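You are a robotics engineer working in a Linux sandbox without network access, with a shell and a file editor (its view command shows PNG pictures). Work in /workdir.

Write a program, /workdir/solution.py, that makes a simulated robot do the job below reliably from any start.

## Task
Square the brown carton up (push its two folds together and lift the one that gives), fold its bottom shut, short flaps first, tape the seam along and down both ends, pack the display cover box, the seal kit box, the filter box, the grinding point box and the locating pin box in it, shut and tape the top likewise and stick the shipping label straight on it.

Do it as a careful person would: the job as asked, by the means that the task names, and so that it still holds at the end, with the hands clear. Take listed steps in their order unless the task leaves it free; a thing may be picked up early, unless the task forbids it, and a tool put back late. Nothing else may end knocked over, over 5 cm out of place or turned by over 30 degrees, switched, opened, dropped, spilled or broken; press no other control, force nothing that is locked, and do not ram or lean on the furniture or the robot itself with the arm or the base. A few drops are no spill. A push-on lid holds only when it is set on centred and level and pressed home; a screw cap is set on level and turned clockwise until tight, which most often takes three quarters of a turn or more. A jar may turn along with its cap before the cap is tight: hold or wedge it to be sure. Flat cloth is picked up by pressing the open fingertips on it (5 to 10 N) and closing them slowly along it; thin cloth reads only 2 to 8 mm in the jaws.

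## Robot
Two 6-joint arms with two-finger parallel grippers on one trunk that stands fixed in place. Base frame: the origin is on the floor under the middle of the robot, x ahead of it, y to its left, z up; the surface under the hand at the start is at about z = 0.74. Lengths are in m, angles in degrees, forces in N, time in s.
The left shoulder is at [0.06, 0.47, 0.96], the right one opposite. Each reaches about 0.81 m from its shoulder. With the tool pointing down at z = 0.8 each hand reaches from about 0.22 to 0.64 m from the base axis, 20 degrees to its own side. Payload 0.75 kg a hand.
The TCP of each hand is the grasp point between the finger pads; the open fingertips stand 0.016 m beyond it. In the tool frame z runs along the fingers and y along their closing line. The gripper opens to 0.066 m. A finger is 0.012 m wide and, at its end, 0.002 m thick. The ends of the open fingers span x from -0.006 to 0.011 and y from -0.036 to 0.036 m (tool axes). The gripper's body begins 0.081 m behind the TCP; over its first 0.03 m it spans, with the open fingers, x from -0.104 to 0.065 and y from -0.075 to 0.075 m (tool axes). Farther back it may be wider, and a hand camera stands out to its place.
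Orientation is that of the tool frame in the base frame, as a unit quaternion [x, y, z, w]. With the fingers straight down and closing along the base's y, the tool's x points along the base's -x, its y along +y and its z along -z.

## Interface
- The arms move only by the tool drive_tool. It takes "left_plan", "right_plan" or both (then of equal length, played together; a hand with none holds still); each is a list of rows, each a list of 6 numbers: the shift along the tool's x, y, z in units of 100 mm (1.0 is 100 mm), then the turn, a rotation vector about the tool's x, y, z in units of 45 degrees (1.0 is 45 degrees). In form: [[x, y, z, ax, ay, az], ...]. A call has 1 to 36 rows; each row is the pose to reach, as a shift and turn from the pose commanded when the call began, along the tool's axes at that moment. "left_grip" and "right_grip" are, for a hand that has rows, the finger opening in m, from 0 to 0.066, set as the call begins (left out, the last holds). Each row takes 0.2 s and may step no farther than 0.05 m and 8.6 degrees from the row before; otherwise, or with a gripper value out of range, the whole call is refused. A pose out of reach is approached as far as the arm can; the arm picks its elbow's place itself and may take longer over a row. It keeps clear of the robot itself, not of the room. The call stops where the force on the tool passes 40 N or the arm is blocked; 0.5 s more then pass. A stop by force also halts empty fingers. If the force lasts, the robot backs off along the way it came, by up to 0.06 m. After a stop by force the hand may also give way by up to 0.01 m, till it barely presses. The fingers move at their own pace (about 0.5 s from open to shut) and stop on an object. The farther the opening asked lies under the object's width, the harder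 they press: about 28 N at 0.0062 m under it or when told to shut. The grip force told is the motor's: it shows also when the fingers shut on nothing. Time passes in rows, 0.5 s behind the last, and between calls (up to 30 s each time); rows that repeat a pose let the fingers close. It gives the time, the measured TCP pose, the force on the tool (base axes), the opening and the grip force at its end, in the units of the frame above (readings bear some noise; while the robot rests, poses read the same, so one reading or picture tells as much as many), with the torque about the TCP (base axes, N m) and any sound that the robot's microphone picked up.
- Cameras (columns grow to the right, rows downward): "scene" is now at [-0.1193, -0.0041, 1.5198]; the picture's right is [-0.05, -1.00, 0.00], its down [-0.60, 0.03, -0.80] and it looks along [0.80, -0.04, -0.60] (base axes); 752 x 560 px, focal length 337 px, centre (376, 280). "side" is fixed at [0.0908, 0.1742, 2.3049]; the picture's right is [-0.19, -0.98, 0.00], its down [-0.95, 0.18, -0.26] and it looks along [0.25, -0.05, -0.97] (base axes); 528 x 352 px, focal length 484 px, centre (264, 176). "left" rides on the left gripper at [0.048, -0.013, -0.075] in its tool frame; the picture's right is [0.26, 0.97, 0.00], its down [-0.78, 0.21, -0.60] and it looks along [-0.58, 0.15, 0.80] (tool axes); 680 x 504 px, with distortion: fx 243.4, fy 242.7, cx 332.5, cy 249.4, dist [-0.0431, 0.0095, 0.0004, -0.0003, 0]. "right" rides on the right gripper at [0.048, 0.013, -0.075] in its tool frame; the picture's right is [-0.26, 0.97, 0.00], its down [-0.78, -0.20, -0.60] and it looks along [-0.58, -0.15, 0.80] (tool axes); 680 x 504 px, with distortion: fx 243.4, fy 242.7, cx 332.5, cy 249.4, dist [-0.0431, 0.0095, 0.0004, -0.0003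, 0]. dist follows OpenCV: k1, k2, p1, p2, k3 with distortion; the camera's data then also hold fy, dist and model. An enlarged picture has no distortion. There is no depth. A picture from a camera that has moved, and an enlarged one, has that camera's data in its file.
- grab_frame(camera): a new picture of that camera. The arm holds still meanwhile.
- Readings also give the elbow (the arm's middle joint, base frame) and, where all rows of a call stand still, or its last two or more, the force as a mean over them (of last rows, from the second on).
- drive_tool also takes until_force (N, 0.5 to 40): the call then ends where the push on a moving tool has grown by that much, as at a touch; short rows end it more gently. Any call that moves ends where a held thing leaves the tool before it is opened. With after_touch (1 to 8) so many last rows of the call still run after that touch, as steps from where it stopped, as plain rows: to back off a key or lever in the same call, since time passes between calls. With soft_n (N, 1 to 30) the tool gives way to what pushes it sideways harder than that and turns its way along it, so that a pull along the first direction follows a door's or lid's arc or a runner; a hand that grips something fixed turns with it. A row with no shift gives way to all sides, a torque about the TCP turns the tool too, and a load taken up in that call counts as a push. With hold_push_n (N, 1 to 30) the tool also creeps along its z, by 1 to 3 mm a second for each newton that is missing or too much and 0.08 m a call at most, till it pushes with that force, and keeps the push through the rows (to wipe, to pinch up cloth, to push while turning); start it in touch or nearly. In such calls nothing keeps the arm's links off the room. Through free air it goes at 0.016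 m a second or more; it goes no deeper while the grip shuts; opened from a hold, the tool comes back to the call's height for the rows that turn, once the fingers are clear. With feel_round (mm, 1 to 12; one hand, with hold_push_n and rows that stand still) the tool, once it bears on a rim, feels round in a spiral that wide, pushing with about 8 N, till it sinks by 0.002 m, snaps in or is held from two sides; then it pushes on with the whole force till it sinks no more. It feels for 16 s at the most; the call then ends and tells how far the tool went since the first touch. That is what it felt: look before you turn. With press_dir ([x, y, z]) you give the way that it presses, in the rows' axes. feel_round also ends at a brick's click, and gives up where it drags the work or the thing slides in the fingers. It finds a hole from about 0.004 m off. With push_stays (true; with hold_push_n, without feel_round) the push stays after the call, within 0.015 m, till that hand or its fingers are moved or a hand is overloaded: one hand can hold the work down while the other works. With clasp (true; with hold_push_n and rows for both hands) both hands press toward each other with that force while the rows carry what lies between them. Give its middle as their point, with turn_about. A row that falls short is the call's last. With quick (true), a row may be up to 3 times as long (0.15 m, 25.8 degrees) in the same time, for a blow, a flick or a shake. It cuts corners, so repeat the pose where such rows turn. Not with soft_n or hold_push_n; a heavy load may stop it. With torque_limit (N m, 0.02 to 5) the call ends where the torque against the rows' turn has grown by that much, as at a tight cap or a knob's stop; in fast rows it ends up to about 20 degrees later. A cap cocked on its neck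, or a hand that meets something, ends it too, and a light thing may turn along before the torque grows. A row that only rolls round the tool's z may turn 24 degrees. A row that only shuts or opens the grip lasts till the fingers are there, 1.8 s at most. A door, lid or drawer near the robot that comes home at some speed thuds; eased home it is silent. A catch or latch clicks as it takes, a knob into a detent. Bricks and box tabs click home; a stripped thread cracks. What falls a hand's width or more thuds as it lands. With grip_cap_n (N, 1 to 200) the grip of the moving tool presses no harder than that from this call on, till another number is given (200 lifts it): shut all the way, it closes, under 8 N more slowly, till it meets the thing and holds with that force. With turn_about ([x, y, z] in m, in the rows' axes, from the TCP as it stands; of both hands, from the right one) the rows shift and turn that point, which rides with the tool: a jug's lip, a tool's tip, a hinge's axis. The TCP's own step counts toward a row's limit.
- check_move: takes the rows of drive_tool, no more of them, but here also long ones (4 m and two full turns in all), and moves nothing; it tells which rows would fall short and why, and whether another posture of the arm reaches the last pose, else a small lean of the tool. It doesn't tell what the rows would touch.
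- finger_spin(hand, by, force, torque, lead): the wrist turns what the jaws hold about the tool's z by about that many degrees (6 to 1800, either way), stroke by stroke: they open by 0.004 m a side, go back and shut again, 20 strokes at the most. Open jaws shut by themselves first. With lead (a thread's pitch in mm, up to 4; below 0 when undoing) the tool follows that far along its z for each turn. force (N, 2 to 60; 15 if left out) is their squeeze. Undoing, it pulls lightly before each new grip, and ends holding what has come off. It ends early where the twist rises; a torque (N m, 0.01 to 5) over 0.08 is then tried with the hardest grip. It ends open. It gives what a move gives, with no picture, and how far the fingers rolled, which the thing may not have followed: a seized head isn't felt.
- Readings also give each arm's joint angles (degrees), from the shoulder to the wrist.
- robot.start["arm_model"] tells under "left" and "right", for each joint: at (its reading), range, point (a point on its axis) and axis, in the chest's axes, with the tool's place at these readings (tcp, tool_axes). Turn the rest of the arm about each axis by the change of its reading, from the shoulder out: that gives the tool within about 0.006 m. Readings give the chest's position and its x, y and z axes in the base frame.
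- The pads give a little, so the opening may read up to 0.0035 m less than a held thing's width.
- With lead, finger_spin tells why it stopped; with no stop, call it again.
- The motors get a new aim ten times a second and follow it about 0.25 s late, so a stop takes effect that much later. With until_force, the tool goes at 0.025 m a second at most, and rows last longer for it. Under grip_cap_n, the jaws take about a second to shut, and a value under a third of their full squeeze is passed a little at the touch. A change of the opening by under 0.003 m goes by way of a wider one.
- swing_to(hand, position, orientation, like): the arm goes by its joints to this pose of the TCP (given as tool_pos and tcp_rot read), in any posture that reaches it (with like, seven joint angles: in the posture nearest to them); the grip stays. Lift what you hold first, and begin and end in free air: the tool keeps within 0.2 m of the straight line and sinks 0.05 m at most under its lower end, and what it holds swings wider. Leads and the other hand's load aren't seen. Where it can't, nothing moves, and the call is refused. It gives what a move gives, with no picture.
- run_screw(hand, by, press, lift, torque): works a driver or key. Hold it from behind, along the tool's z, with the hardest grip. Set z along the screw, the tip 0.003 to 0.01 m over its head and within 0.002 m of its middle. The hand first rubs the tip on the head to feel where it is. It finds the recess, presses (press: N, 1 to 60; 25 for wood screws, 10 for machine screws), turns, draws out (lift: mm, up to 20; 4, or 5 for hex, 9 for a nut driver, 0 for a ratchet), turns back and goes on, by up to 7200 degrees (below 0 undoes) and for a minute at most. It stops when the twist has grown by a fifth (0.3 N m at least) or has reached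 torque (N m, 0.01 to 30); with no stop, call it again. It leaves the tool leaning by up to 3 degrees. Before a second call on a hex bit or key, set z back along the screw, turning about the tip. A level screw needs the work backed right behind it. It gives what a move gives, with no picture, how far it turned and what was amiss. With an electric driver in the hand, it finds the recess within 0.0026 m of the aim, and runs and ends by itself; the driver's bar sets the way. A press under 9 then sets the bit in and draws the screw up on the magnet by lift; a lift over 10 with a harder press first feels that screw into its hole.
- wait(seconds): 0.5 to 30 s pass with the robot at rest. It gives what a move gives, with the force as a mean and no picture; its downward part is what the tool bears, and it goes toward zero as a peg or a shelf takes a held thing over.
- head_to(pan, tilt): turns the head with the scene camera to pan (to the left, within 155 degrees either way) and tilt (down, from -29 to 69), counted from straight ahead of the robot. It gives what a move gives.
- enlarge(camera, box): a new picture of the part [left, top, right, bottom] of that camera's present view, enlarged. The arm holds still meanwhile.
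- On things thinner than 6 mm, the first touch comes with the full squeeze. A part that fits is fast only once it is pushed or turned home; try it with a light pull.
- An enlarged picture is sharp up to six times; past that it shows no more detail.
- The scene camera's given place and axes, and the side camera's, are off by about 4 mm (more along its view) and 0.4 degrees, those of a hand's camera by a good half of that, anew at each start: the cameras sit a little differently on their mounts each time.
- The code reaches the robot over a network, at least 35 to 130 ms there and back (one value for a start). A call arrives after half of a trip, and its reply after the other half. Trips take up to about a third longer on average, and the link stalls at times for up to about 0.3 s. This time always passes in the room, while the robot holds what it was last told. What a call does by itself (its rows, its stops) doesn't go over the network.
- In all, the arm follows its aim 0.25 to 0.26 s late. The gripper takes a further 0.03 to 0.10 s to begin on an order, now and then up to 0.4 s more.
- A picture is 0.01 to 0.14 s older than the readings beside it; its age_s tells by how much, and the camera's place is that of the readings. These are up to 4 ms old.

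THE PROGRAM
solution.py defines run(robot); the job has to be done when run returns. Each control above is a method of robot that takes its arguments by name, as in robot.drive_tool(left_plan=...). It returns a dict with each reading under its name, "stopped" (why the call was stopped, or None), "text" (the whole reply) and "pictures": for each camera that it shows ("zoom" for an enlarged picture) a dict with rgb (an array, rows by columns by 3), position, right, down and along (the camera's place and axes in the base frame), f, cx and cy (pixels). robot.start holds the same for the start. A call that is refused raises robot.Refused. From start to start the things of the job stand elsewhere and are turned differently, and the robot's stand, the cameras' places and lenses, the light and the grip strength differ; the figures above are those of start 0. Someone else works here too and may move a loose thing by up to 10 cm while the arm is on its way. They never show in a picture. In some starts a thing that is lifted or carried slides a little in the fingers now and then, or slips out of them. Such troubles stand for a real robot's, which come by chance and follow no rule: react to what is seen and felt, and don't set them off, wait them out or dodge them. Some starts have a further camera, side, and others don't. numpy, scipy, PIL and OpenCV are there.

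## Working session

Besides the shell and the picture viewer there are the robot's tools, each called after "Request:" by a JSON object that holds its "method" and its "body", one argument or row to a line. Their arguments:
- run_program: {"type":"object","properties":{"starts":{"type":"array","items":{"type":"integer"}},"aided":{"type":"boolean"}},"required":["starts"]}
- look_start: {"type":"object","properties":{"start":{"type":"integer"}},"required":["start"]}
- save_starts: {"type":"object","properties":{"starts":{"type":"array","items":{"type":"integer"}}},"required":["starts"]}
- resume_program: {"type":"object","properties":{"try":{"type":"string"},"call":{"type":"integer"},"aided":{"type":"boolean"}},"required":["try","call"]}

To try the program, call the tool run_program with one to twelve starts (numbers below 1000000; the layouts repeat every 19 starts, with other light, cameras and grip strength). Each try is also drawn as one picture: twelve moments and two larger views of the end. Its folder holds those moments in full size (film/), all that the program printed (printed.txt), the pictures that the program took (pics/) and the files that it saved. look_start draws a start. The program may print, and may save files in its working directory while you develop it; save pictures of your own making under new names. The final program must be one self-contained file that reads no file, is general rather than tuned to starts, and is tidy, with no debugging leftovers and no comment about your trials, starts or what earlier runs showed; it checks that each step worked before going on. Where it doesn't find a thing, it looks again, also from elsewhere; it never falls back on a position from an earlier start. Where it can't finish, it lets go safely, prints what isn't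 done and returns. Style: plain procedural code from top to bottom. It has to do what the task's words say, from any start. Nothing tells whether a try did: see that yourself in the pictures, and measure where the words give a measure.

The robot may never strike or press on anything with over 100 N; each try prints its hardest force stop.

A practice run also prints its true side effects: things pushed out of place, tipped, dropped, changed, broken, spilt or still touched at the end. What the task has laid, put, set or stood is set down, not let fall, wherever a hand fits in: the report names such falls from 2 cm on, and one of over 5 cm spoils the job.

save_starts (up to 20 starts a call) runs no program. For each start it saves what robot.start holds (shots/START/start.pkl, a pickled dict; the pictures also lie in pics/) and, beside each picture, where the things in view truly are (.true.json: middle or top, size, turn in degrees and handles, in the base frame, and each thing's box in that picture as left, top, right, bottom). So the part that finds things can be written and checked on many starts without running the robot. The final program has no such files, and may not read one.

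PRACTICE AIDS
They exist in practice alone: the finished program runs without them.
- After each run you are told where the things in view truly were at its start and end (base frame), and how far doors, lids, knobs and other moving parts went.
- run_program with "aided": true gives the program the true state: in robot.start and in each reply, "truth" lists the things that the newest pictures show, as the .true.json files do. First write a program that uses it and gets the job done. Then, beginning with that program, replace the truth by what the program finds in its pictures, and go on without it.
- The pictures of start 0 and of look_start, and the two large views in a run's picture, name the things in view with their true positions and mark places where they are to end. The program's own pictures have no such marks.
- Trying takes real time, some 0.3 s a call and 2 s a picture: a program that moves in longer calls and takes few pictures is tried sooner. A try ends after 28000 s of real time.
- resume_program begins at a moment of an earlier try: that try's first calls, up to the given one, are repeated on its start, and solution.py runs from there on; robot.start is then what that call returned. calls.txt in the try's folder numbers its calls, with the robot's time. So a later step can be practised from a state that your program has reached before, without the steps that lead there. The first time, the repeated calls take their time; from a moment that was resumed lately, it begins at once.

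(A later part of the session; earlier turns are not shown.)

View /tmp/a.png

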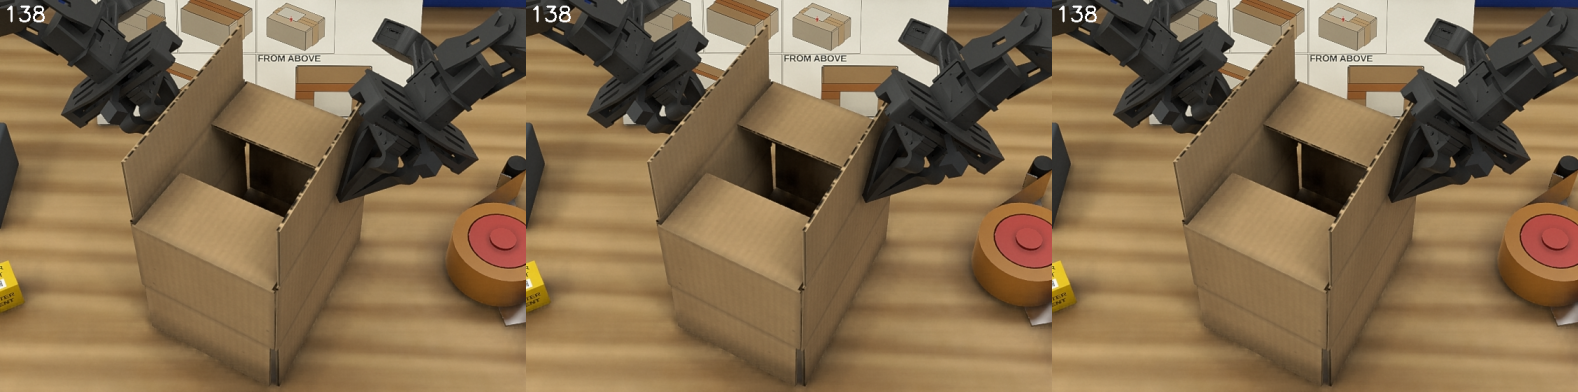

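```bash
cd /workdir; wc -l src/*.py; cat src/e_flaps.py
```

```text
  336 src/a_core.py
    9 src/b_dims.py
  477 src/c_see.py
  118 src/c_things.py
  105 src/d_square.py
   90 src/d_turn.py
  136 src/dbg.py
  103 src/e_flaps.py
  283 src/f_tape.py
  162 src/g_pack.py
   79 src/h_label.py
   78 src/z_run.py
 1976 total


# ---------------------------------------------------------------- flaps
# A flap's angle is 0 upright, 90 shut, and below 0 opened outward.

FLAP_FORCE = 2.8                        # what a crease resists with, at the fingertips


def flap_point(hinge, out, angle, radius, clearance):
    """A point at radius along a flap, by clearance off its outer face."""
    return hinge + radius * (cos(angle) * Z - sin(angle) * out) + clearance * (cos(angle) * out + sin(angle) * Z)


def leaning(out, tilt, line):
    """Fingers down, closing along line, with the wrist tilted toward out."""
    return rot(np.cross(Z, out), tilt) @ frame(-Z, line)


def on_flaps(middle, out, half, angle, radius, clearance, tilts, force=0.0, swerve=(0, 0)):
    """Both hands' shut fingertips at two opposite flaps; out points to the left hand's, middle lies between the hinges."""
    poses = {}
    for hand, tilt, turn in zip(HANDS, np.broadcast_to(tilts, 2), swerve):
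        outward = SIDE[hand] * out
        hinge = middle + outward * (half - CARD / 2)
        way = rot(Z, turn) @ outward
        axes = leaning(way, tilt, easy_line(hand, hinge, way))
        push = -force * (cos(angle) * outward + sin(angle) * Z)
        poses[hand] = within_reach(hand, tip_at(flap_point(hinge, outward, angle, radius, clearance), axes, push))
    return poses


def raised(poses, by):
    return {hand: within_reach(hand, shifted(target, by * Z)) for hand, target in poses.items()}


def come_down(poses, height, left_grip=0.0, right_grip=0.0):
    for hand in HANDS:
        swing(hand, raised(poses, height)[hand])
    move_both([poses], left_grip=left_grip, right_grip=right_grip)
    settle(*HANDS)


def fold_short_flaps(centre, along, top, tilts):
    """Bend both far in, so that they spring back to about level."""
    middle = centre + (top - 1.5 * CARD) * Z

    def at(angle, clearance=0.004, force=FLAP_FORCE):
        tilt = [np.interp(angle, [0, 60, 155], [start, start - 5, 8]) for start in tilts]
        return on_flaps(middle + np.interp(angle, [0, 60, 100], [0.004, 0.006, 0.002]) * Z, -along, LENGTH / 2, angle,
                        np.interp(angle, [60, 90, 155], [0.05, 0.047, 0.044]), clearance, tilt, force)

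    come_down(at(0, 0.035, 0), 0.07)
    move_both([at(0, force=0), at(20), at(40)], step=0.012)
    settle(*HANDS)
    move_both([at(60), at(80)], step=0.012)
    settle(*HANDS)
    move_both([at(angle) for angle in (100, 115, 130, 145, 158)], step=0.012); see('155')
    wait(15)
    move_both([at(angle, force=0) for angle in (130, 100, 70)] + [raised(at(70, force=0), 0.1)])


def spread_long_flaps(centre, along):
    middle = centre + (TABLE + HEIGHT - CARD / 2) * Z

    def at(angle, clearance=-0.006):
        return on_flaps(middle, np.cross(Z, along), WIDTH / 2, angle, 0.055, clearance, np.interp(angle, [-60, 0], [15, 32]))

    come_down(at(0, -0.035), 0.08)
    move_both([at(angle) for angle in range(0, -121, -15)], step=0.015)
    wait(3)
    move_both([at(angle) for angle in (-90, -60, -40)] + [raised(at(-40), 0.1)])


def fold_long_flaps(centre, along, top, start):
    """Shut both from the angle start, and leave the left hand pressing on both. Returns whether both gave way.

    The empty carton would slide away, so then one hand holds it while the other folds."""
    across = np.cross(Z, along)
    middle = centre + (top - CARD / 2) * Z

    def at(angle, radius=None, force=FLAP_FORCE):
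        radius = radius or np.interp(angle, (-60, 0, 30, 90), (0.05, 0.066, 0.049, 0.05))
        return on_flaps(middle, across, WIDTH / 2, angle, radius, 0.0055, 45, force, (10, 40))

    folding = [at(angle) for angle in range(start, 91, 15)] + [at(90, force=8)]
    if start:
        come_down(at(start - 35, 0.09, 0), 0.09)
        move_both(folding, step=0.015)
    else:
        come_down({"left": at(-90, 0.035, 0)["left"], "right": at(-35, 0.075, 0)["right"]}, 0.09)
        move(left=at(-90, 0.005, 0)["left"], step=0.015)
        move(right=[poses["right"] for poses in folding], step=0.015); see('right')
        move(left=[poses["left"] for poses in [at(-90, 0.025, 0), at(-20, 0.07, 0)] + folding], step=0.015)
    see('90')
    if max(fingertip(hand)[2] for hand in HANDS) > top + 0.022:
        return False
    axes, point = aim(heading(along) - 35, 63), centre + top * Z - 0.075 * along
    move(left=shifted(at(90)["left"], 0.014 * Z), right=at(90, force=14)["right"], step=0.008)
    move(left=tip_at(point + 0.025 * across + 0.018 * Z, axes), step=0.015)
    move(left=[tip_at(point + 0.016 * Z, axes), tip_at(point + 0.003 * Z, axes, -14 * Z)], left_grip=0.066, step=0.008)
    move(right=[shifted(at(90)["right"], 0.03 * Z), shifted(at(90)["right"], 0.1 * Z - 0.1 * Y)])
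    park("right")
    return True
```

```bash
cd /workdir; cat src/z_run.py; cat src/b_dims.py; diff /tmp/src_080/e_flaps.py src/e_flaps.py
```

```text
# ---------------------------------------------------------------- the job

def shut_short_flaps(tilts, long_flaps):
    for _ in range(3):
        fold_short_flaps(*state["carton"], top_height(), tilts)
        park()
        if min(find_carton((85, 85, long_flaps, long_flaps))[:2]) > 68:
            return
    raise Trouble("the short flaps do not stay down")


def shut_long_flaps(start):
    place = state["carton"]
    for _ in range(3):
        if fold_long_flaps(*state["carton"], top_height(), start) and match_carton(SHUT, 2):
            return
        move_both([raised({hand: measured(hand) for hand in HANDS}, 0.09)])
        park()
        if abs(find_carton((85, 85, 20, 10), leeway=45)[3]) < 12:
            turn_by_flap(*place)
    raise Trouble("the long flaps do not go down")


def shut_bottom():
    stand_bottom_up(); mark('stood')
    shut_short_flaps((45, 45), 0); mark('short')
    turn_by_flap(work_place(-0.03), level(WORK_HEADING))
    find_carton((85, 85, 0, 0))
    shut_long_flaps(0)


def pack():
    turn_over(work_place(0.01), level(WORK_HEADING)); mark('over')
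    spread_long_flaps(*state["carton"])
    park()
    if max(find_carton((0, 0, SPREAD, SPREAD))[2:]) > SPREAD + 20:
        raise Trouble("the long flaps do not stay open")
    mark('spread')
    pack_boxes()


def shut_top():
    find_carton((0, 0, SPREAD, SPREAD))
    shut_short_flaps((35, 15), SPREAD); mark('short')
    shut_long_flaps(SPREAD)


def let_go():
    """Lay the gun down if it is held, and take the hands out of the way."""
    if state["right"]["load"] and holds_gun():
        shift("right", 0.08 * Z)
        put_gun_back()
    for hand in HANDS:
        state[hand].update(contact=TIP, load=None)
        forget_command(hand)
        move(**{hand: over(hand, wanted(hand), 1.0)})
    park()


STEPS = (("finding the things", get_ready), ("squaring up", square_up), ("shutting the bottom", shut_bottom),
         ("taping the bottom", tape_seam), ("packing", pack), ("shutting the top", shut_top),
         ("taping the top", tape_seam), ("labelling", stick_label))


def run(robot):
    begin(robot)
    for done, (name, step) in enumerate(STEPS):
        try:
            step(); mark(name); cart()
        except (Trouble, robot.Refused) as trouble:
            print(f"Stopped: {trouble}. Not done: {', '.join(name for name, _ in STEPS[done:])}.")
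            try:
                let_go()
            except (Trouble, robot.Refused):
                print("The hands could not be taken away.")
            return


# ---------------------------------------------------------------- the carton

LENGTH, WIDTH, HEIGHT = 0.227, 0.1575, 0.103        # outside, squared up
LONG_FLAP, SHORT_FLAP, CARD = 0.076, 0.066, 0.0035
WORK_HEADING = -25                      # of the seam while it is taped
SHUT = (90, 90, 90, 90)
SPREAD = -60                            # where the top's long flaps rest during packing
75c75,77
<     """Shut both from the angle start, and leave the left hand pressing on both."""
---
>     """Shut both from the angle start, and leave the left hand pressing on both. Returns whether both gave way.
> 
>     The empty carton would slide away, so then one hand holds it while the other folds."""
79,81c81,83
<     def at(angle, radius=0.05, force=FLAP_FORCE):
<         return on_flaps(middle + np.interp(angle, [-60, 0, 90], [0, 0.006, 0]) * Z, across, WIDTH / 2, angle, radius, 0.0055, 45,
<                         force, (10, 40))
---
>     def at(angle, radius=None, force=FLAP_FORCE):
>         radius = radius or np.interp(angle, (-60, 0, 30, 90), (0.05, 0.066, 0.049, 0.05))
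>         return on_flaps(middle, across, WIDTH / 2, angle, radius, 0.0055, 45, force, (10, 40))
83,84c85,96
<     come_down(at(start - 35, 0.09 if start else 0.06, 0), 0.09)
<     move_both([at(angle) for angle in np.linspace(start, 90, 2 + int(90 - start) // 15)] + [at(90, force=7)], step=0.015); see('90')
---
>     folding = [at(angle) for angle in range(start, 91, 15)] + [at(90, force=8)]
>     if start:
>         come_down(at(start - 35, 0.09, 0), 0.09)
>         move_both(folding, step=0.015)
>     else:
>         come_down({"left": at(-90, 0.035, 0)["left"], "right": at(-35, 0.075, 0)["right"]}, 0.09)
>         move(left=at(-90, 0.005, 0)["left"], step=0.015)
>         move(right=[poses["right"] for poses in folding], step=0.015); see('right')
>         move(left=[poses["left"] for poses in [at(-90, 0.025, 0), at(-20, 0.07, 0)] + folding], step=0.015)
>     see('90')
>     if max(fingertip(hand)[2] for hand in HANDS) > top + 0.022:
>         return False
89a102,103
>     park("right")
>     return True
```

```bash
cd /workdir; cat src/a_core.py; cat src/d_turn.py src/d_square.py
```

```text
"""Square a flat carton, tape its bottom, pack five boxes, tape its top and label it."""
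import cv2
import numpy as np
from scipy import ndimage, optimize
from scipy.spatial.transform import Rotation

X, Y, Z = np.eye(3)
NO_PUSH = np.zeros(3)
HANDS = ("left", "right")
SIDE = {"left": 1.0, "right": -1.0}
TABLE, HIGH = 0.74, 1.02                # nothing on the table reaches up to HIGH
TIP = np.array([0.005, 0, 0.016])        # the fingertips in the tool frame

state = {}


class Trouble(Exception):
    """A step did not work and the job cannot go on."""


# ---------------------------------------------------------------- geometry

def vec(*values):
    return np.array(values, float)


def unit(v):
    return np.asarray(v, float) / np.linalg.norm(v)


def sin(degrees):
    return np.sin(np.radians(degrees))


def cos(degrees):
    return np.cos(np.radians(degrees))


def heading(v):
    return np.degrees(np.arctan2(v[1], v[0]))


def level(degrees):
    return vec(cos(degrees), sin(degrees), 0)


def wrap(degrees, period=360):
    return (degrees + period / 2) % period - period / 2


def rot(axis, degrees):
    return Rotation.from_rotvec(unit(axis) * np.radians(degrees)).as_matrix()


def angle_between(a, b):
    return np.degrees(Rotation.from_matrix(a.T @ b).magnitude())


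def frame(z, y):
    """Tool axes with the fingers along z, closing as nearly along y as can be."""
    z = unit(z)
    y = unit(y - z * (y @ z))
    return np.column_stack([np.cross(y, z), y, z])


def aim(azimuth, pitch, roll=0.0):
    """Tool axes with the fingers toward an azimuth, pitched below the horizontal."""
    return rot(Z, azimuth) @ rot(Y, pitch) @ rot(X, roll) @ rot(Y, 90)


def pose(position, axes, push=NO_PUSH):
    """A TCP pose, with the force that the hand is to exert there."""
    return np.asarray(position, float), axes, np.asarray(push, float)


def tip_at(point, axes, push=NO_PUSH):
    return pose(point - axes @ TIP, axes, push)


def tip_of(target):
    return target[0] + target[1] @ TIP


def shifted(start, shift, push=NO_PUSH):
    return pose(start[0] + shift, start[1], push)


def turned(start, centre, turn, shift=0.0):
    return pose(centre + shift + turn @ (start[0] - centre), turn @ start[1], turn @ start[2])


def blend(a, b, k):
    turn = Rotation.from_matrix(a[1].T @ b[1]).as_rotvec()
    return a[0] + k * (b[0] - a[0]), a[1] @ Rotation.from_rotvec(k * turn).as_matrix(), a[2] + k * (b[2] - a[2])


# ---------------------------------------------------------------- the arms

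SHOULDER = vec(0.06, -0.47, 0.96)
UPPER_ARM, FOREARM, WRIST_TO_TCP = vec(0.0595, 0, 0.3), 0.3, 0.1997
JOINT_LOW, JOINT_HIGH = vec(-175, -104, 2, -175, -105, -175), vec(175, 70, 178, 175, 126, 175)
STIFFNESS = vec(78, 260, 210, 70, 130, 25)          # N m / rad
SAG, SAG_PER_LEVER = vec(0, -0.3, 0.6, 0, 0, 0), vec(0, -2.65, 0, -2.6, -1.8, 0)
FRICTION, FRICTION_PER_LEVER = vec(0.26, 0, 0.42, 0.19, 0.16, 0.3), vec(0, 1.5, 0, 0, 0, 0)
FLANGE = rot(Y, 90)
REACH = 0.575                                       # shoulder to wrist, elbow still bent


def mirror(hand):
    return np.diag([1.0, -SIDE[hand], 1.0])


def forward(hand, q):
    """TCP position and axes for six joint angles, and each joint's place and axis."""
    m = mirror(hand)
    place, axes, joints = SHOULDER, np.eye(3), []
    links = (0 * X, UPPER_ARM, FOREARM * X, 0 * X, 0 * X, WRIST_TO_TCP * X)
    for axis, angle, link in zip((Z, Y, Y, X, Y, X), q - vec(0, 0, 90, 0, 0, 0), links):
        joints.append((m @ place, -SIDE[hand] * m @ axes @ axis))
        axes = axes @ rot(axis, angle)
        place = place + axes @ link
    return m @ place, m @ axes @ FLANGE @ m, joints


def wrist_reach(hand, target):
    return np.linalg.norm(target[0] - WRIST_TO_TCP * target[1][:, 2] - mirror(hand) @ SHOULDER)


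def within_reach(hand, target):
    """The pose, leaned about its fingertips toward the shoulder as far as the arm needs."""
    tip = tip_of(target)
    axis = np.cross(-target[1][:, 2], mirror(hand) @ SHOULDER - tip)
    for lean in range(60):
        leaned = tip_at(tip, rot(axis, lean) @ target[1], target[2])
        if wrist_reach(hand, leaned) < REACH:
            break
    return leaned


def easy_line(hand, point, line):
    """Of a line's two directions, the one that twists the wrist less."""
    return line if np.cross(Z, point - mirror(hand) @ SHOULDER) @ line > 0 else -line


def inverse(hand, target, like=None):
    """Joint angles for a pose; of the two wrist postures the one nearer to like."""
    m = mirror(hand)
    axes = m @ target[1] @ m
    wrist = m @ target[0] - WRIST_TO_TCP * axes[:, 2] - SHOULDER
    upper = np.linalg.norm(UPPER_ARM)
    span = np.clip(np.linalg.norm(wrist), 0.05, upper + FOREARM - 1e-4)
    rise = np.arctan2(wrist[2], np.hypot(wrist[0], wrist[1]))
    upper_rise = np.degrees(rise + np.arccos((upper ** 2 + span ** 2 - FOREARM ** 2) / (2 * upper * span)))
    fore_rise = np.degrees(rise - np.arccos((FOREARM ** 2 + span ** 2 - upper ** 2) / (2 * FOREARM * span)))
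    shoulder = np.degrees(np.arctan2(UPPER_ARM[2], UPPER_ARM[0])) - upper_rise
    w = (rot(Z, heading(wrist)) @ rot(Y, -fore_rise)).T @ axes @ FLANGE.T
    roll, bend, twist = np.degrees([np.arctan2(w[1, 0], -w[2, 0]), np.arccos(np.clip(w[0, 0], -1, 1)),
                                    np.arctan2(w[0, 1], w[0, 2])])
    postures = vec(roll, bend, twist), wrap(vec(roll + 180, -bend, twist + 180))
    flipped = like is not None and abs(wrap(postures[1] - like[3:])).sum() < abs(wrap(postures[0] - like[3:])).sum()
    return np.r_[heading(wrist), shoulder, 90 - fore_rise - shoulder, postures[int(flipped)]]


def torques(joints, point, force):
    return np.array([np.cross(point - place, force) @ axis for place, axis in joints])


def read_pose(hand):
    readings = state["readings"]
    return pose(readings[hand + "_tool_pos"], Rotation.from_quat(readings[hand + "_tcp_rot"]).as_matrix())


def joint_angles(hand):
    """The readings with the joints' zero errors taken out."""
    like = np.delete(state["readings"][hand + "_joint angles"], 2)
    return inverse(hand, read_pose(hand), like) + state[hand]["zero error"]


def measured(hand):
    return pose(*forward(hand, joint_angles(hand))[:2])


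def fingertip(hand):
    return tip_of(measured(hand))


def wanted(hand):
    return state[hand]["want"]


def opening(hand):
    return state["readings"][hand + "_grip_width"]


def felt(hand):
    return np.array(state["readings"][hand + "_force"])


def call(name, **arguments):
    reply = getattr(state["robot"], name)(**arguments)
    state["readings"].update({key: value for key, value in reply.items() if key != "pictures"})
    state["sounds"] += str(reply.get("heard") or "")
    return reply


def wait(seconds):
    call("wait", seconds=seconds)


def forget_command(hand):
    """Take the pose that the hand is in as the commanded one."""
    state[hand].update(want=measured(hand), command=read_pose(hand), goal=joint_angles(hand), way=np.zeros(6), trim=np.zeros(6))


def begin(robot):
    state.update(robot=robot, readings={key: value for key, value in robot.start.items() if key != "pictures"})
    state.update({"camera error": np.zeros(6), "sounds": ""})
    state["picture size"] = {name: picture["rgb"].shape[1::-1] for name, picture in robot.start["pictures"].items()}
    for hand in HANDS:
        state[hand] = {"load": None, "contact": TIP, "zero error": np.zeros(6), "camera aside": 0.0}
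        forget_command(hand)


def command_for(hand, arm, target):
    """The pose to command so that the soft joints come to rest at target; updates arm."""
    q = inverse(hand, target, arm["goal"])
    position, axes, joints = forward(hand, q)
    lever = torques(joints, position, Z)
    goal = q + np.degrees(torques(joints, position + axes @ arm["contact"], target[2]) / STIFFNESS)
    arm["way"] = np.clip(arm["way"] + wrap(goal - arm["goal"]) / 0.15, -1, 1)
    arm["trim"] = arm["trim"] * np.exp(-np.linalg.norm(target[0] - arm["want"][0]) / 0.25)
    q = goal + arm["trim"] - SAG - SAG_PER_LEVER * lever + arm["way"] * (FRICTION + FRICTION_PER_LEVER * abs(lever))
    if arm["load"]:
        weight, centre = arm["load"]
        q = q + np.degrees(torques(joints, position + axes @ centre, weight * Z) / STIFFNESS)
    arm.update(want=target, goal=goal, command=pose(*forward(hand, q - arm["zero error"])[:2]))


def subdivide(paths, step, turn):
    """Cut paths of equal length into rows that are played together."""
    rows = []
    for i in range(1, len(next(iter(paths.values())))):
        parts = max(max(np.linalg.norm(path[i][0] - path[i - 1][0]) / step,
                        angle_between(path[i][1], path[i - 1][1]) / turn,
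                        np.linalg.norm(path[i][2] - path[i - 1][2]) / 6, 1) for path in paths.values())
        for k in np.linspace(0, 1, int(np.ceil(parts - 1e-6)) + 1)[1:]:
            rows.append({hand: blend(path[i - 1], path[i], k) for hand, path in paths.items()})
    return rows


def move(left=None, right=None, step=0.035, turn=7.0, **options):
    """Lead one or both hands through a pose or a list of poses. Returns why it stopped, or None."""
    paths = {hand: [wanted(hand)] + (path if isinstance(path, list) else [path])
             for hand, path in zip(HANDS, (left, right)) if path is not None}
    length = max(map(len, paths.values()))
    paths = {hand: path + path[-1:] * (length - len(path)) for hand, path in paths.items()}
    arms, rows = {hand: state[hand] for hand in paths}, []
    for targets in subdivide(paths, step, turn):
        before, arms = arms, {hand: dict(arm) for hand, arm in arms.items()}
        for hand in arms:
            command_for(hand, arms[hand], targets[hand])
        commands = subdivide({hand: [before[hand]["command"], arms[hand]["command"]] for hand in arms}, 0.049, 8.5)
        rows += [{hand: dict(arms[hand], command=command[hand]) for hand in arms} for command in commands]
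    while rows:
        batch, rows = rows[:36], rows[36:]
        plans = {}
        for hand in paths:
            position, axes, _ = state[hand]["command"]
            plans[hand + "_plan"] = [
                np.r_[axes.T @ (row[hand]["command"][0] - position) / 0.1,
                      Rotation.from_matrix(axes.T @ row[hand]["command"][1]).as_rotvec(degrees=True) / 45].tolist()
                for row in batch]
        reply = call("drive_tool", **plans, **options)
        if reply["stopped"] or "out of reach" in reply["text"]:
            for hand in paths:
                forget_command(hand)
                if not reply["stopped"]:
                    command_for(hand, state[hand], measured(hand))
            return reply["stopped"] or "out of reach"
        state.update(batch[-1])
    return None


def move_both(poses, **options):
    """Like move, for a list of {hand: pose}."""
    return move(**{hand: [each[hand] for each in poses] for hand in poses[0]}, **options)


def settle(*hands, tolerance=0.002):
    """Take out what is left between the wanted and the measured pose of free hands."""
    off = [hand for hand in hands if np.linalg.norm(measured(hand)[0] - wanted(hand)[0]) > tolerance]
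    for hand in off:
        arm = state[hand]
        error = wrap(arm["goal"] - inverse(hand, measured(hand), arm["goal"]))
        arm.update(trim=arm["trim"] + error, way=np.clip(arm["way"] + error / 0.15, -1, 1))
    if off:
        move(**{hand: wanted(hand) for hand in off})


def shift(hand, by, **options):
    return move(**{hand: shifted(wanted(hand), by)}, **options)


def grip(hand, width, **options):
    return move(**{hand: wanted(hand), hand + "_grip": width}, **options)


def swing(hand, target, like=None, detours=2):
    """Go to a pose by the joints; this also makes the commanded pose known exactly."""
    q = inverse(hand, target, like)
    arm = dict(state[hand], goal=q, way=np.sign(q - joint_angles(hand)), trim=np.zeros(6))
    command_for(hand, arm, target)
    try:
        stopped = call("swing_to", hand=hand, position=arm["command"][0].tolist(), like=np.insert(q, 2, 0).tolist(),
                       orientation=Rotation.from_matrix(arm["command"][1]).as_quat().tolist())["stopped"]
    except state["robot"].Refused as refusal:
        note('REFUSED', refusal, q.round(), target[0])
        if not detours:
            raise Trouble(f"the {hand} arm finds no way")
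        halfway = (joint_angles(hand) + q) / 2
        position, axes, _ = forward(hand, halfway)
        swing(hand, within_reach(hand, pose(np.maximum(position, (-1, -1, HIGH)), axes)), halfway, detours - 1)
        return swing(hand, target, like, detours - 1)
    state[hand] = arm
    if stopped:
        forget_command(hand)
    return stopped


def parking(hand):
    return pose(vec(0.36, 0.56 * SIDE[hand], HIGH), frame(-Z, Y))


def park(*hands):
    for hand in hands or HANDS:
        swing(hand, parking(hand))


# ---------------------------------------------------------------- turning the carton between both hands

CLAMP_OPENING, CLAMP_FORCE = 0.03, 10


def clamp(centre, across, half, line, lift, force=0.0, gap=0.0):
    """Both hands' open fingertips on opposite walls, set in a row along line, wrists raised by lift."""
    poses = {}
    for hand in HANDS:
        inward = -SIDE[hand] * across
        axes = frame(inward, SIDE[hand] * line)
        axes = axes @ rot(Y, lift)
        lead = max(edge * axes[:, 0] @ inward for edge in (-0.004, 0.004))
        poses[hand] = tip_at(centre - inward * (half + lead + gap), axes, force * inward)
    return poses


def take_between(hold):
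    """Come down on both sides and close in; hold gives the poses for a force and a gap."""
    apart = hold(0, 0.025)
    for hand in HANDS:
        swing(hand, shifted(apart[hand], 0.1 * Z))
    move_both([apart], left_grip=CLAMP_OPENING, right_grip=CLAMP_OPENING)
    settle(*HANDS)
    return move_both([hold(0, 0), hold(CLAMP_FORCE, 0)], step=0.008)


def release_between(hold):
    move_both([hold(0, 0), hold(0, 0.03)], step=0.01)
    move_both([{hand: shifted(wanted(hand), 0.14 * Z + 0.04 * SIDE[hand] * Y) for hand in HANDS}])


def work_place(y):
    """Where the carton is taped: as near as the table's edge allows."""
    return vec(np.clip(table_edge(y) + 0.105, 0.38, 0.44), y, 0)


def stand_bottom_up():
    """From lying on a long wall to standing on its open top flaps."""
    def hold(place, along, angle, force, gap=0.0):
        return clamp(place, -along, LENGTH / 2, rot(-along, angle) @ np.cross(Z, along), 30 * cos(angle), force, gap)

    (middle, along), goal, off_middle = state["carton"], work_place(0), 0.005
    start = middle + (TABLE + WIDTH / 2) * Z - off_middle * np.cross(Z, along)
    end = goal + (TABLE + LONG_FLAP + HEIGHT / 2 + off_middle) * Z
    take_between(lambda force, gap: hold(start, along, 0, force, gap)); see('clamped')
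    move_both([hold(start + 0.04 * Z, along, 0, CLAMP_FORCE)]
              + [hold(end + 0.05 * Z, -Y, angle, CLAMP_FORCE) for angle in range(0, 91, 10)], step=0.02); see('turned')
    move_both([hold(end - 0.003 * Z, -Y, 90, CLAMP_FORCE)], step=0.008)
    release_between(lambda force, gap: hold(end - 0.003 * Z, -Y, 90, force, gap))
    state.update({"bottom up": True, "carton": (goal, -Y)})
    find_carton((0, 0, 0, 0)); cart()


def turn_by_flap(goal, goal_along):
    """Slide the carton round by its upright right flap."""
    centre, along = state["carton"]
    across = np.cross(Z, along)
    start = tip_at(centre - (WIDTH - CARD) / 2 * across + (top_height() + 0.035) * Z, rot(across, 15) @ frame(-Z, across))
    swing("right", shifted(start, 0.08 * Z))
    move(right=start, right_grip=0.045)
    settle("right")
    grip("right", 0)
    turn = wrap(heading(goal_along) - heading(along))
    move(right=[turned(start, centre, rot(Z, share * turn), share * (goal - centre)) for share in np.linspace(0, 1, 9)[1:]], step=0.02, turn=5)
    settle("right"); rep('yawed', 'right')
    grip("right", 0.045)
    shift("right", 0.08 * Z)
    state["carton"] = goal, goal_along


def turn_over(goal, goal_along):
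    """From standing on its open top flaps to standing on its taped bottom."""
    def hold(place, along, angle, force, gap=0.0):
        across = np.cross(Z, along)
        return clamp(place, across, WIDTH / 2, rot(across, 20 - angle) @ -along, -30 * cos(angle), force, gap)

    (centre, along), off_middle = state["carton"], 0.018
    start, end = centre + (TABLE + LONG_FLAP + HEIGHT / 2 - off_middle) * Z, goal + (TABLE + HEIGHT / 2 + off_middle) * Z
    air = (centre + goal) / 2 + (TABLE + 0.19) * Z
    take_between(lambda force, gap: hold(start, along, 0, force, gap)); see('clamped')
    move_both([hold(start + 0.04 * Z, along, 0, CLAMP_FORCE)]
              + [hold(air, level(-5), angle, CLAMP_FORCE) for angle in range(0, 181, 10)]
              + [hold(end + 0.03 * Z, goal_along, 180, CLAMP_FORCE)], step=0.02); see('over')
    move_both([hold(end - 0.003 * Z, goal_along, 180, CLAMP_FORCE)], step=0.006)
    release_between(lambda force, gap: hold(end - 0.003 * Z, goal_along, 180, force, gap))
    state.update({"bottom up": False, "carton": (goal, goal_along)})
    find_carton((0, 0, 0, 0)); cart()


# ---------------------------------------------------------------- squaring up

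FORK = 0.03                             # the right hand's opening round the fold that gives
HINGE_HEIGHT = 0.0087                   # of that fold in the flat carton


def at_folds(middle, along, erected, stance, force=0.0, gap=0.0, rise=0.0):
    """The left fingertips at the fold that stays down and the right hand's outer one at the fold that rises."""
    away, wall = np.cross(Z, along), cos(erected) * along + sin(erected) * Z
    aside, leans = stance
    middle = middle + aside * away + TABLE * Z
    low = middle - (LENGTH / 2 + gap) * along + np.interp(erected, (17, 36, 60), (0.001, 0.004, 0.006)) * Z
    corner = middle + (LENGTH / 2 - CARD) * along + (CARD + rise) * Z + (0.15 + gap) * wall
    push = force * (unit(low - corner) if erected < 85 else -wall)
    left, right = (rot(along, lean * np.interp(erected, (45, 82), (1, 0))) @ rot(away, np.interp(erected, (20, 82), tilts)) @ frame(-Z, -along)
                   for lean, tilts in zip(leans, ((-29, -35), (20, 30))))
    return {"left": tip_at(low, left, -push - np.interp(erected, (17, 26), (2, 0)) * Z * (force > 0)),
            "right": tip_at(corner + FORK / 2 * right[:, 1], right, push)}


def choose_stance(middle, along):
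    """Where along the folds to push and how to lean each hand, so that both keep clear of other things."""
    def cost(hand, aside, lean):
        target = at_folds(middle, along, 2, (aside, (lean, lean)), gap=0.012)[hand]
        room = clearance(target, hull(FORK * (hand == "right")), blocks)
        return (abs(lean) / 10 + 50 * abs(aside) + 1000 * max(0.02 - room, 0) + max(28 - inverse(hand, target)[4], 0) / 2
                + 200 * max(wrist_reach(hand, target) - REACH, 0))

    blocks, stances = obstacles(), []
    for aside in (0, -0.015, 0.015, -0.03, 0.03):
        best = [min((cost(hand, aside, lean), lean) for lean in range(-30, 31, 5)) for hand in HANDS]
        stances.append((best[0][0] + best[1][0], (aside, (best[0][1], best[1][1]))))
    note('stance', min(stances))
    return min(stances)[1]


def crack_open(middle, along, stance, rise):
    """Push the flat carton's folds together and lift the right one. It gives only if pushed right at its hinges.

    Returns 0 if it gave, else by how much higher to try next."""
    def span():
        return np.linalg.norm(fingertip("left") - fingertip("right"))

    apart = at_folds(middle, along, 2, stance, gap=0.011)
    come_down(raised(apart, 0.012), 0.1, right_grip=FORK)
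    move(left=shifted(apart["left"], -0.002 * Z), right=shifted(apart["right"], -(HINGE_HEIGHT + 0.002) * Z), step=0.004)
    rise += fingertip("right")[2] - (tip_of(apart["right"])[2] - HINGE_HEIGHT) - 0.0013; rep('table'); note('rise', rise)
    move(left=shifted(measured("left"), 0.002 * Z), right=at_folds(middle, along, 2, stance, gap=0.007, rise=rise)["right"], step=0.006)
    for _ in range(5):
        settle(*HANDS, tolerance=0.0005)
        if abs(measured("right")[0][2] - wanted("right")[0][2]) < 0.0008:
            break
    rep('hinge')
    middle = middle + 0.007 * along
    move(left=[shifted(wanted("left"), 0.018 * along), shifted(wanted("left"), 0.022 * along, 4 * along)], step=0.005); rep('touch')
    move_both([at_folds(middle, along, 2, stance, 8, rise=rise)], step=0.005)
    flat = span(); rep('pinch')
    for angle, force in ((12, 8), (14, 13), (17, 18), (26, 16), (36, 12)):
        move_both([at_folds(middle, along, angle, stance, force)], step=0.012); note(angle, round(1000 * (flat - span())))
        if flat - span() > 0.03:
            break
    closed = flat - span()
    if 0.01 < closed < 0.03:
        return 0
    move_both([at_folds(middle, along, 6, stance, 5 * (closed < 0.03)), raised(apart, 0.006), raised(apart, 0.1)], step=0.015)
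    return -0.0018 if closed > 0.03 and angle < 20 else 0.0011


def erect(middle, along, stance):
    """Raise the right fold further and bend the carton past square, so that it springs back to square."""
    end = work_place(-0.005)

    def at(angle, force):
        share = np.interp(angle, (36, 82), (0, 1))
        return at_folds(middle + share * (end - middle), unit(along + share ** 2 * (-Y - along)), angle, stance, force)

    move_both([at(angle, force) for angle, force in ((45, 8), (55, 7), (65, 6), (75, 6), (82, 6))], step=0.015); rep(82)
    move(right=at(85, 6)["right"], step=0.015)
    move(left=[shifted(wanted("left"), vec(0, 0.02, 0.03)), shifted(wanted("left"), vec(0, 0.1, 0.2))])
    move(right=[at(angle, 6)["right"] for angle in (95, 105, 115, 125, 133)], step=0.015); see(133)
    wait(12)
    move(right=[at(angle, force)["right"] for angle, force in ((120, 4), (105, 3), (88, 2))], step=0.02); see(88)
    shift("right", 0.08 * (Z - Y))
    return end - 0.03 * Y


def square_up():
    rise = 0.0
    for _ in range(8):
        middle, along = search("carton", find_flat_carton)
        stance = choose_stance(middle, along)
        higher = crack_open(middle, along, stance, rise)
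        if not higher:
            break
        rise += higher
        park()
    else:
        raise Trouble("the carton does not open")
    end = erect(middle + 0.007 * along, along, stance)
    middle, along, erected = search("carton", lambda: find_lying_carton(end, -Y)); cart()
    if abs(erected - 90) > 12:
        raise Trouble("the carton does not stay square")
    state["carton"] = middle, along
```

```bash
cd /workdir; cat src/dbg.py; ls runs 2>/dev/null | tail -30; ls | head -50
```

```text
# ================================================================ DEV
import builtins, pickle, base64, json
np.set_printoptions(precision=4, suppress=True, linewidth=200)
A=vec
def print(*a):
    with open('log.txt','a') as f: builtins.print(*a,file=f)
RESUMES=[]
DEV={'n':0,'truth':None}
def _dump():
    st={k:v for k,v in state.items() if k not in('robot',)}
    st['readings']={k:v for k,v in state['readings'].items() if k not in('truth','text','arm_model')}
    st['readings']={k:v for k,v in st['readings'].items() if 'times' not in k}
    with open('states.txt','a') as f: f.write('RESUME=(%d,%r)\n'%(DEV['n'],base64.b64encode(pickle.dumps(st)).decode()))
_call=call
def call(name,**kw):
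    _dump(); r=_call(name,**kw); DEV['n']+=1
    if r.get('truth') is not None and r.get('pictures'): DEV['truth']=r['truth']
    if r.get('stopped'): print('STOP',DEV['n'],name,r['stopped'])
    if 'out of reach' in r['text'] or 'stopped in row' in r['text']: print('  SHORT',DEV['n'],[l for l in r['text'].split('\n') if 'out of reach' in l or 'stopped in row' in l])
    h=[l for l in r['text'].split('\n') if l.startswith('heard')]
    if h and 'rip' not in h[0]: print('  ',DEV['n'],h[0])
    return r
_begin=begin
def begin(robot):
    _begin(robot); DEV['truth']=robot.start.get('truth')
    if RESUMES:
        ss=[(n,pickle.loads(base64.b64decode(b))) for n,b in RESUMES]
        DEV['n'],st=min(ss,key=lambda s:sum(np.linalg.norm(np.subtract(s[1]['readings'][k],robot.start[k])) for k in('left_tool_pos','right_tool_pos','time')))
        if 'cmd' in st:
            state['readings']={**st['last'],**state['readings']}
            for h in HANDS: state[h]['command']=pose(*st['cmd'][h])
            state['view']=st.get('view')
        else: state.update(st)
        state['picture size']={'left':(680,504),'right':(680,504),'scene':(752,560)}
def mark(name): _dump(); print('MARK',name,DEV['n'],'t',state['readings']['time'])
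def thing(n):
    for t in DEV['truth'] or []:
        if t['name']==n: return t
def dproject(pic,P):
    d=np.asarray(P,float)-pic['position']
    return np.stack([pic['cx']+pic['f']*(d@pic['right'])/(d@pic['along']),pic['cy']+pic['f']*(d@pic['down'])/(d@pic['along'])],-1)
def dzoom(P,rad):
    return look_at(np.asarray(P),rad)
    pic=state['view']; c=dproject(pic,P); h=pic['f']*rad/((np.asarray(P)-pic['position'])@pic['along'])
    H,W=560,752
    box=[max(0,c[0]-h*W/H),max(0,c[1]-h),min(W,c[0]+h*W/H),min(H,c[1]+h)]
    return call('enlarge',camera='scene',box=[int(round(v)) for v in box])['pictures']['zoom']
def cart(tag=''):
    o={}
    for t in DEV['truth'] or []:
        n=t['name']
        if n=='brown carton': o['C']=(t['centre'],t['yaw'],t['tilt'])
        elif n.startswith('brown carton') and 'now' in t: o[''.join(w[0] for w in n.split()[2:]).replace('f','F',1) if n.split()[2]=='front' else ''.join(w[0] for w in n.split()[2:])]=t['now']
    print(tag,' '.join('%s=%s'%kv for kv in sorted(o.items())))
def rep(tag='',hands=HANDS):
    for h in ([hands] if isinstance(hands,str) else hands):
        p,R,_=measured(h); c,C,_=wanted(h)
        print(tag,h[0],'tip',fingertip(h).round(3),'err',((p-c)*1000).round(),'rot',np.degrees(Rotation.from_matrix(R@C.T).as_rotvec()).round(1),'F',felt(h).round(),'w',opening(h),'q',joint_angles(h).round(0))
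def see(t="",C=(0.42,0.0,0.87),r=0.2): rep(t); dzoom(A(*C),r); cart()
def tbox():
    t=thing('brown carton inside'); return A(*t['top'][:2],0.0),-level(t['yaw'])

def gun_true(tag=''):
    g=thing('red tape gun'); p,R,_=measured('right')
    if g is None: print(tag,'no gun'); return
    if 'handles' not in g: print(tag,g); return
    h=A(*g['handles'][0]); d=A(*g['centre'])-h; v=-R[:,1]
    for i in range(3):
        u=unit(d-0.017*v); v=unit(v-u*(u@v))
    G=np.column_stack([u,v,np.cross(u,v)])
    print(tag,'roller',(h+G@ROLLER).round(3),'u',u.round(2),'yaw',g['yaw'],'tilt',g['tilt'],'gam',np.degrees(np.arctan2(-R[:,2]@G[:,2],R[:,2]@u)).round(1),'g',(G.T@(p-h)).round(3),'pry',np.degrees(np.arcsin(-u@R[:,1])).round(1),'w',opening('right'))
    return h,G
def gunframe(t,al):
    u=-(cos(al)*t+sin(al)*Z); w=np.cross(Z,t); return np.column_stack([u,np.cross(w,u),w])
def gun_set(r,G):
    state['gun']=(r,G); state['right'].update(contact=r,load=(4.5,r+G@(A(0.12,0.005,0)-ROLLER)))
def gun_cal(tag='cal'):
    h,G=gun_true(tag); p,R,_=measured('right'); gun_set(R.T@(h+G@ROLLER-p),R.T@G)
def gun_tool(Pr,t,al,push=NO_PUSH):
    r,G=state['gun']; R=gunframe(t,al)@G.T; return pose(Pr-R@r,R,push)
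def tcarton():
    f=thing('brown carton'); l=level(f['yaw']); w=np.cross(Z,l); c=A(*f['centre'])
    o=[A(*t['centre']) for t in DEV['truth'] if t['name'].startswith('brown carton') and 'centre' in t]
    w=w*np.sign(w@(np.mean(o,0)-c)); b=thing('brown carton back wall')
    c=(c+A(*b['centre']))/2 if b else c+0.077*w
    return c*[1,1,0],(l if l[0]<0 else -l)
def glook(tag,C,t,P=None,r=0.19):
    dzoom(roller_place()*0.7+0.3*C+0.04*Z,r); o=gun_true(tag); w=np.cross(Z,t)
    if o: d=o[0]+o[1]@ROLLER-C; print('   s %.3f lat %.3f z %.3f'%(d@t,d@w,d[2]),'al %.0f'%np.degrees(np.arctan2(-o[1][2,0],-o[1][:,0]@t)),'F',felt('right'),'err',((measured('right')[0]-wanted('right')[0])*1000).round())
def roller_read():
    p,R,_=measured('right'); return p+R@state['gun'][0]

def note(*a): print(*a)
SK={'n':0}
def sketch(pic,shape,p):
    im=pic['rgb'].copy(); e,q=shape(np.array([p],float)); P=spread_along(e[0],16); v=in_sight(pic['position'],P,q[0])
    for u in project(pic,P[v]): cv2.circle(im,(int(u[0]-0.5),int(u[1]-0.5)),1,(0,255,255),-1)
    cv2.putText(im,str(DEV['n']),(5,30),0,1,(255,255,255),2); cv2.imwrite('s%04d.jpg'%DEV['n'],im[:,:,::-1])
def true_gun():
    "handle and axes from the truth: u from centre-handle, w from the tilt"
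    g=thing('red tape gun')
    if not g or 'handles' not in g: return None
    h=A(*g['handles'][0]); d=A(*g['centre'])-h; G0=measured('right')[1]@state['gun'][0]
    def res(r):
        G=Rotation.from_rotvec(r,degrees=True).as_matrix()@G0
        return np.r_[(G@A(0.093,0.017,0)-d)/0.0007,(np.degrees(np.arccos(np.clip(G[2,2],-1,1)))-g['tilt'])/0.4,wrap(heading(G[:,0])-g['yaw'])*np.hypot(*G[:2,0])/0.4,r/30]
    r=optimize.least_squares(res,np.zeros(3)).x
    return h,Rotation.from_rotvec(r,degrees=True).as_matrix()@G0
def gstate(tag,top,run):
    def desc(P,G):
        w=np.cross(Z,run); d=P-top
        return '%.0f %.0f %.0f r%.0f y%.0f n%.0f'%(1000*d@run,1000*d@w,1000*d[2],np.degrees(np.arctan2(-G[2,0],-G[:,0]@run)),np.degrees(np.arcsin(G[:,2]@run)),np.degrees(np.arcsin(G[2,2])))
    t=true_gun(); R=measured('right')[1]; G=state['gun'][0]
    print('G',tag,desc(roller_place(),R@G),'|',t and desc(t[0]+t[1]@ROLLER,t[1]),'| tw%.0f dr%.0f'%(np.degrees(np.arctan2(G[0,1],-G[1,1])),np.degrees(np.arctan2(G[2,0],-G[2,2]))))

def glk():
    C,al=state['carton']; top=C+top_height()*Z; pic=look_at(roller_place()+0.03*Z,0.17); cv2.imwrite('s%04d.jpg'%DEV['n'],pic['rgb'][:,:,::-1]); gstate('*',top,-al)

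def glook2():
    C,al=state['carton']; pic=look_at(C+0.82*Z,0.17); cv2.imwrite('s%04d.jpg'%DEV['n'],pic['rgb'][:,:,::-1]); cart('     ')
    t=thing('brown carton inside')
    for n in BOXES:
        b=thing(n)
        if b and t:
            d=A(*b['centre'])-A(*t['top']); a=level(t['yaw']); a=a*np.sign(a[0])
            if np.hypot(*d[:2])<0.14: print('     ',n,'%.0f %.0f z%.0f'%(1000*d@a,1000*d@np.cross(Z,a),1000*(b['centre'][2]-TABLE)),'yaw',wrap(b['yaw']-t['yaw'],90),'tilt',b.get('tilt'))

def lk(tag,hold,hand='left',r=0.12):
    pic=look_at(tip_of(hold)+0.03*hold[1][:,2]+0.02*Z,r); cv2.imwrite('s%04d.jpg'%DEV['n'],pic['rgb'][:,:,::-1]); rep(tag,hand)
    t=thing('shipping label'); print('    L',t and {k:v for k,v in t.items() if k not in('name','box','size')})
    pic=call('grab_frame',camera=hand)['pictures'][hand]; cv2.imwrite('s%04d.jpg'%DEV['n'],pic['rgb'][:,:,::-1])
def lk2(tag):
    C,al=state['carton']; pic=look_at(C+0.85*Z+0.03*np.cross(Z,al),0.13); cv2.imwrite('s%04d.jpg'%DEV['n'],pic['rgb'][:,:,::-1]); rep(tag)
    t=thing('shipping label')
    if t: d=A(*t['centre'])-C; print('    L %.0f %.0f'%(1000*d@al,1000*d@np.cross(Z,al)),{k:v for k,v in t.items() if k not in('name','box','size')})
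078_start1
079_start21
079_start22
079_start27
079_start31
080_start19
080_start20
080_start22
080_start23
080_start24
080_start25
080_start27
080_start31
081_start19
081_start24
081_start27
082_start10
082_start11
082_start7
082_start9
083_start10
083_start13
083_start14
083_start15
083_start16
083_start17
083_start18
083_start25
083_start7
083_start9
__pycache__
dev
last.sh
lg.sh
mk.sh
mont.py
pics
runs
shots
show.sh
sk.sh
solution.py
src
start0
tl.sh
```

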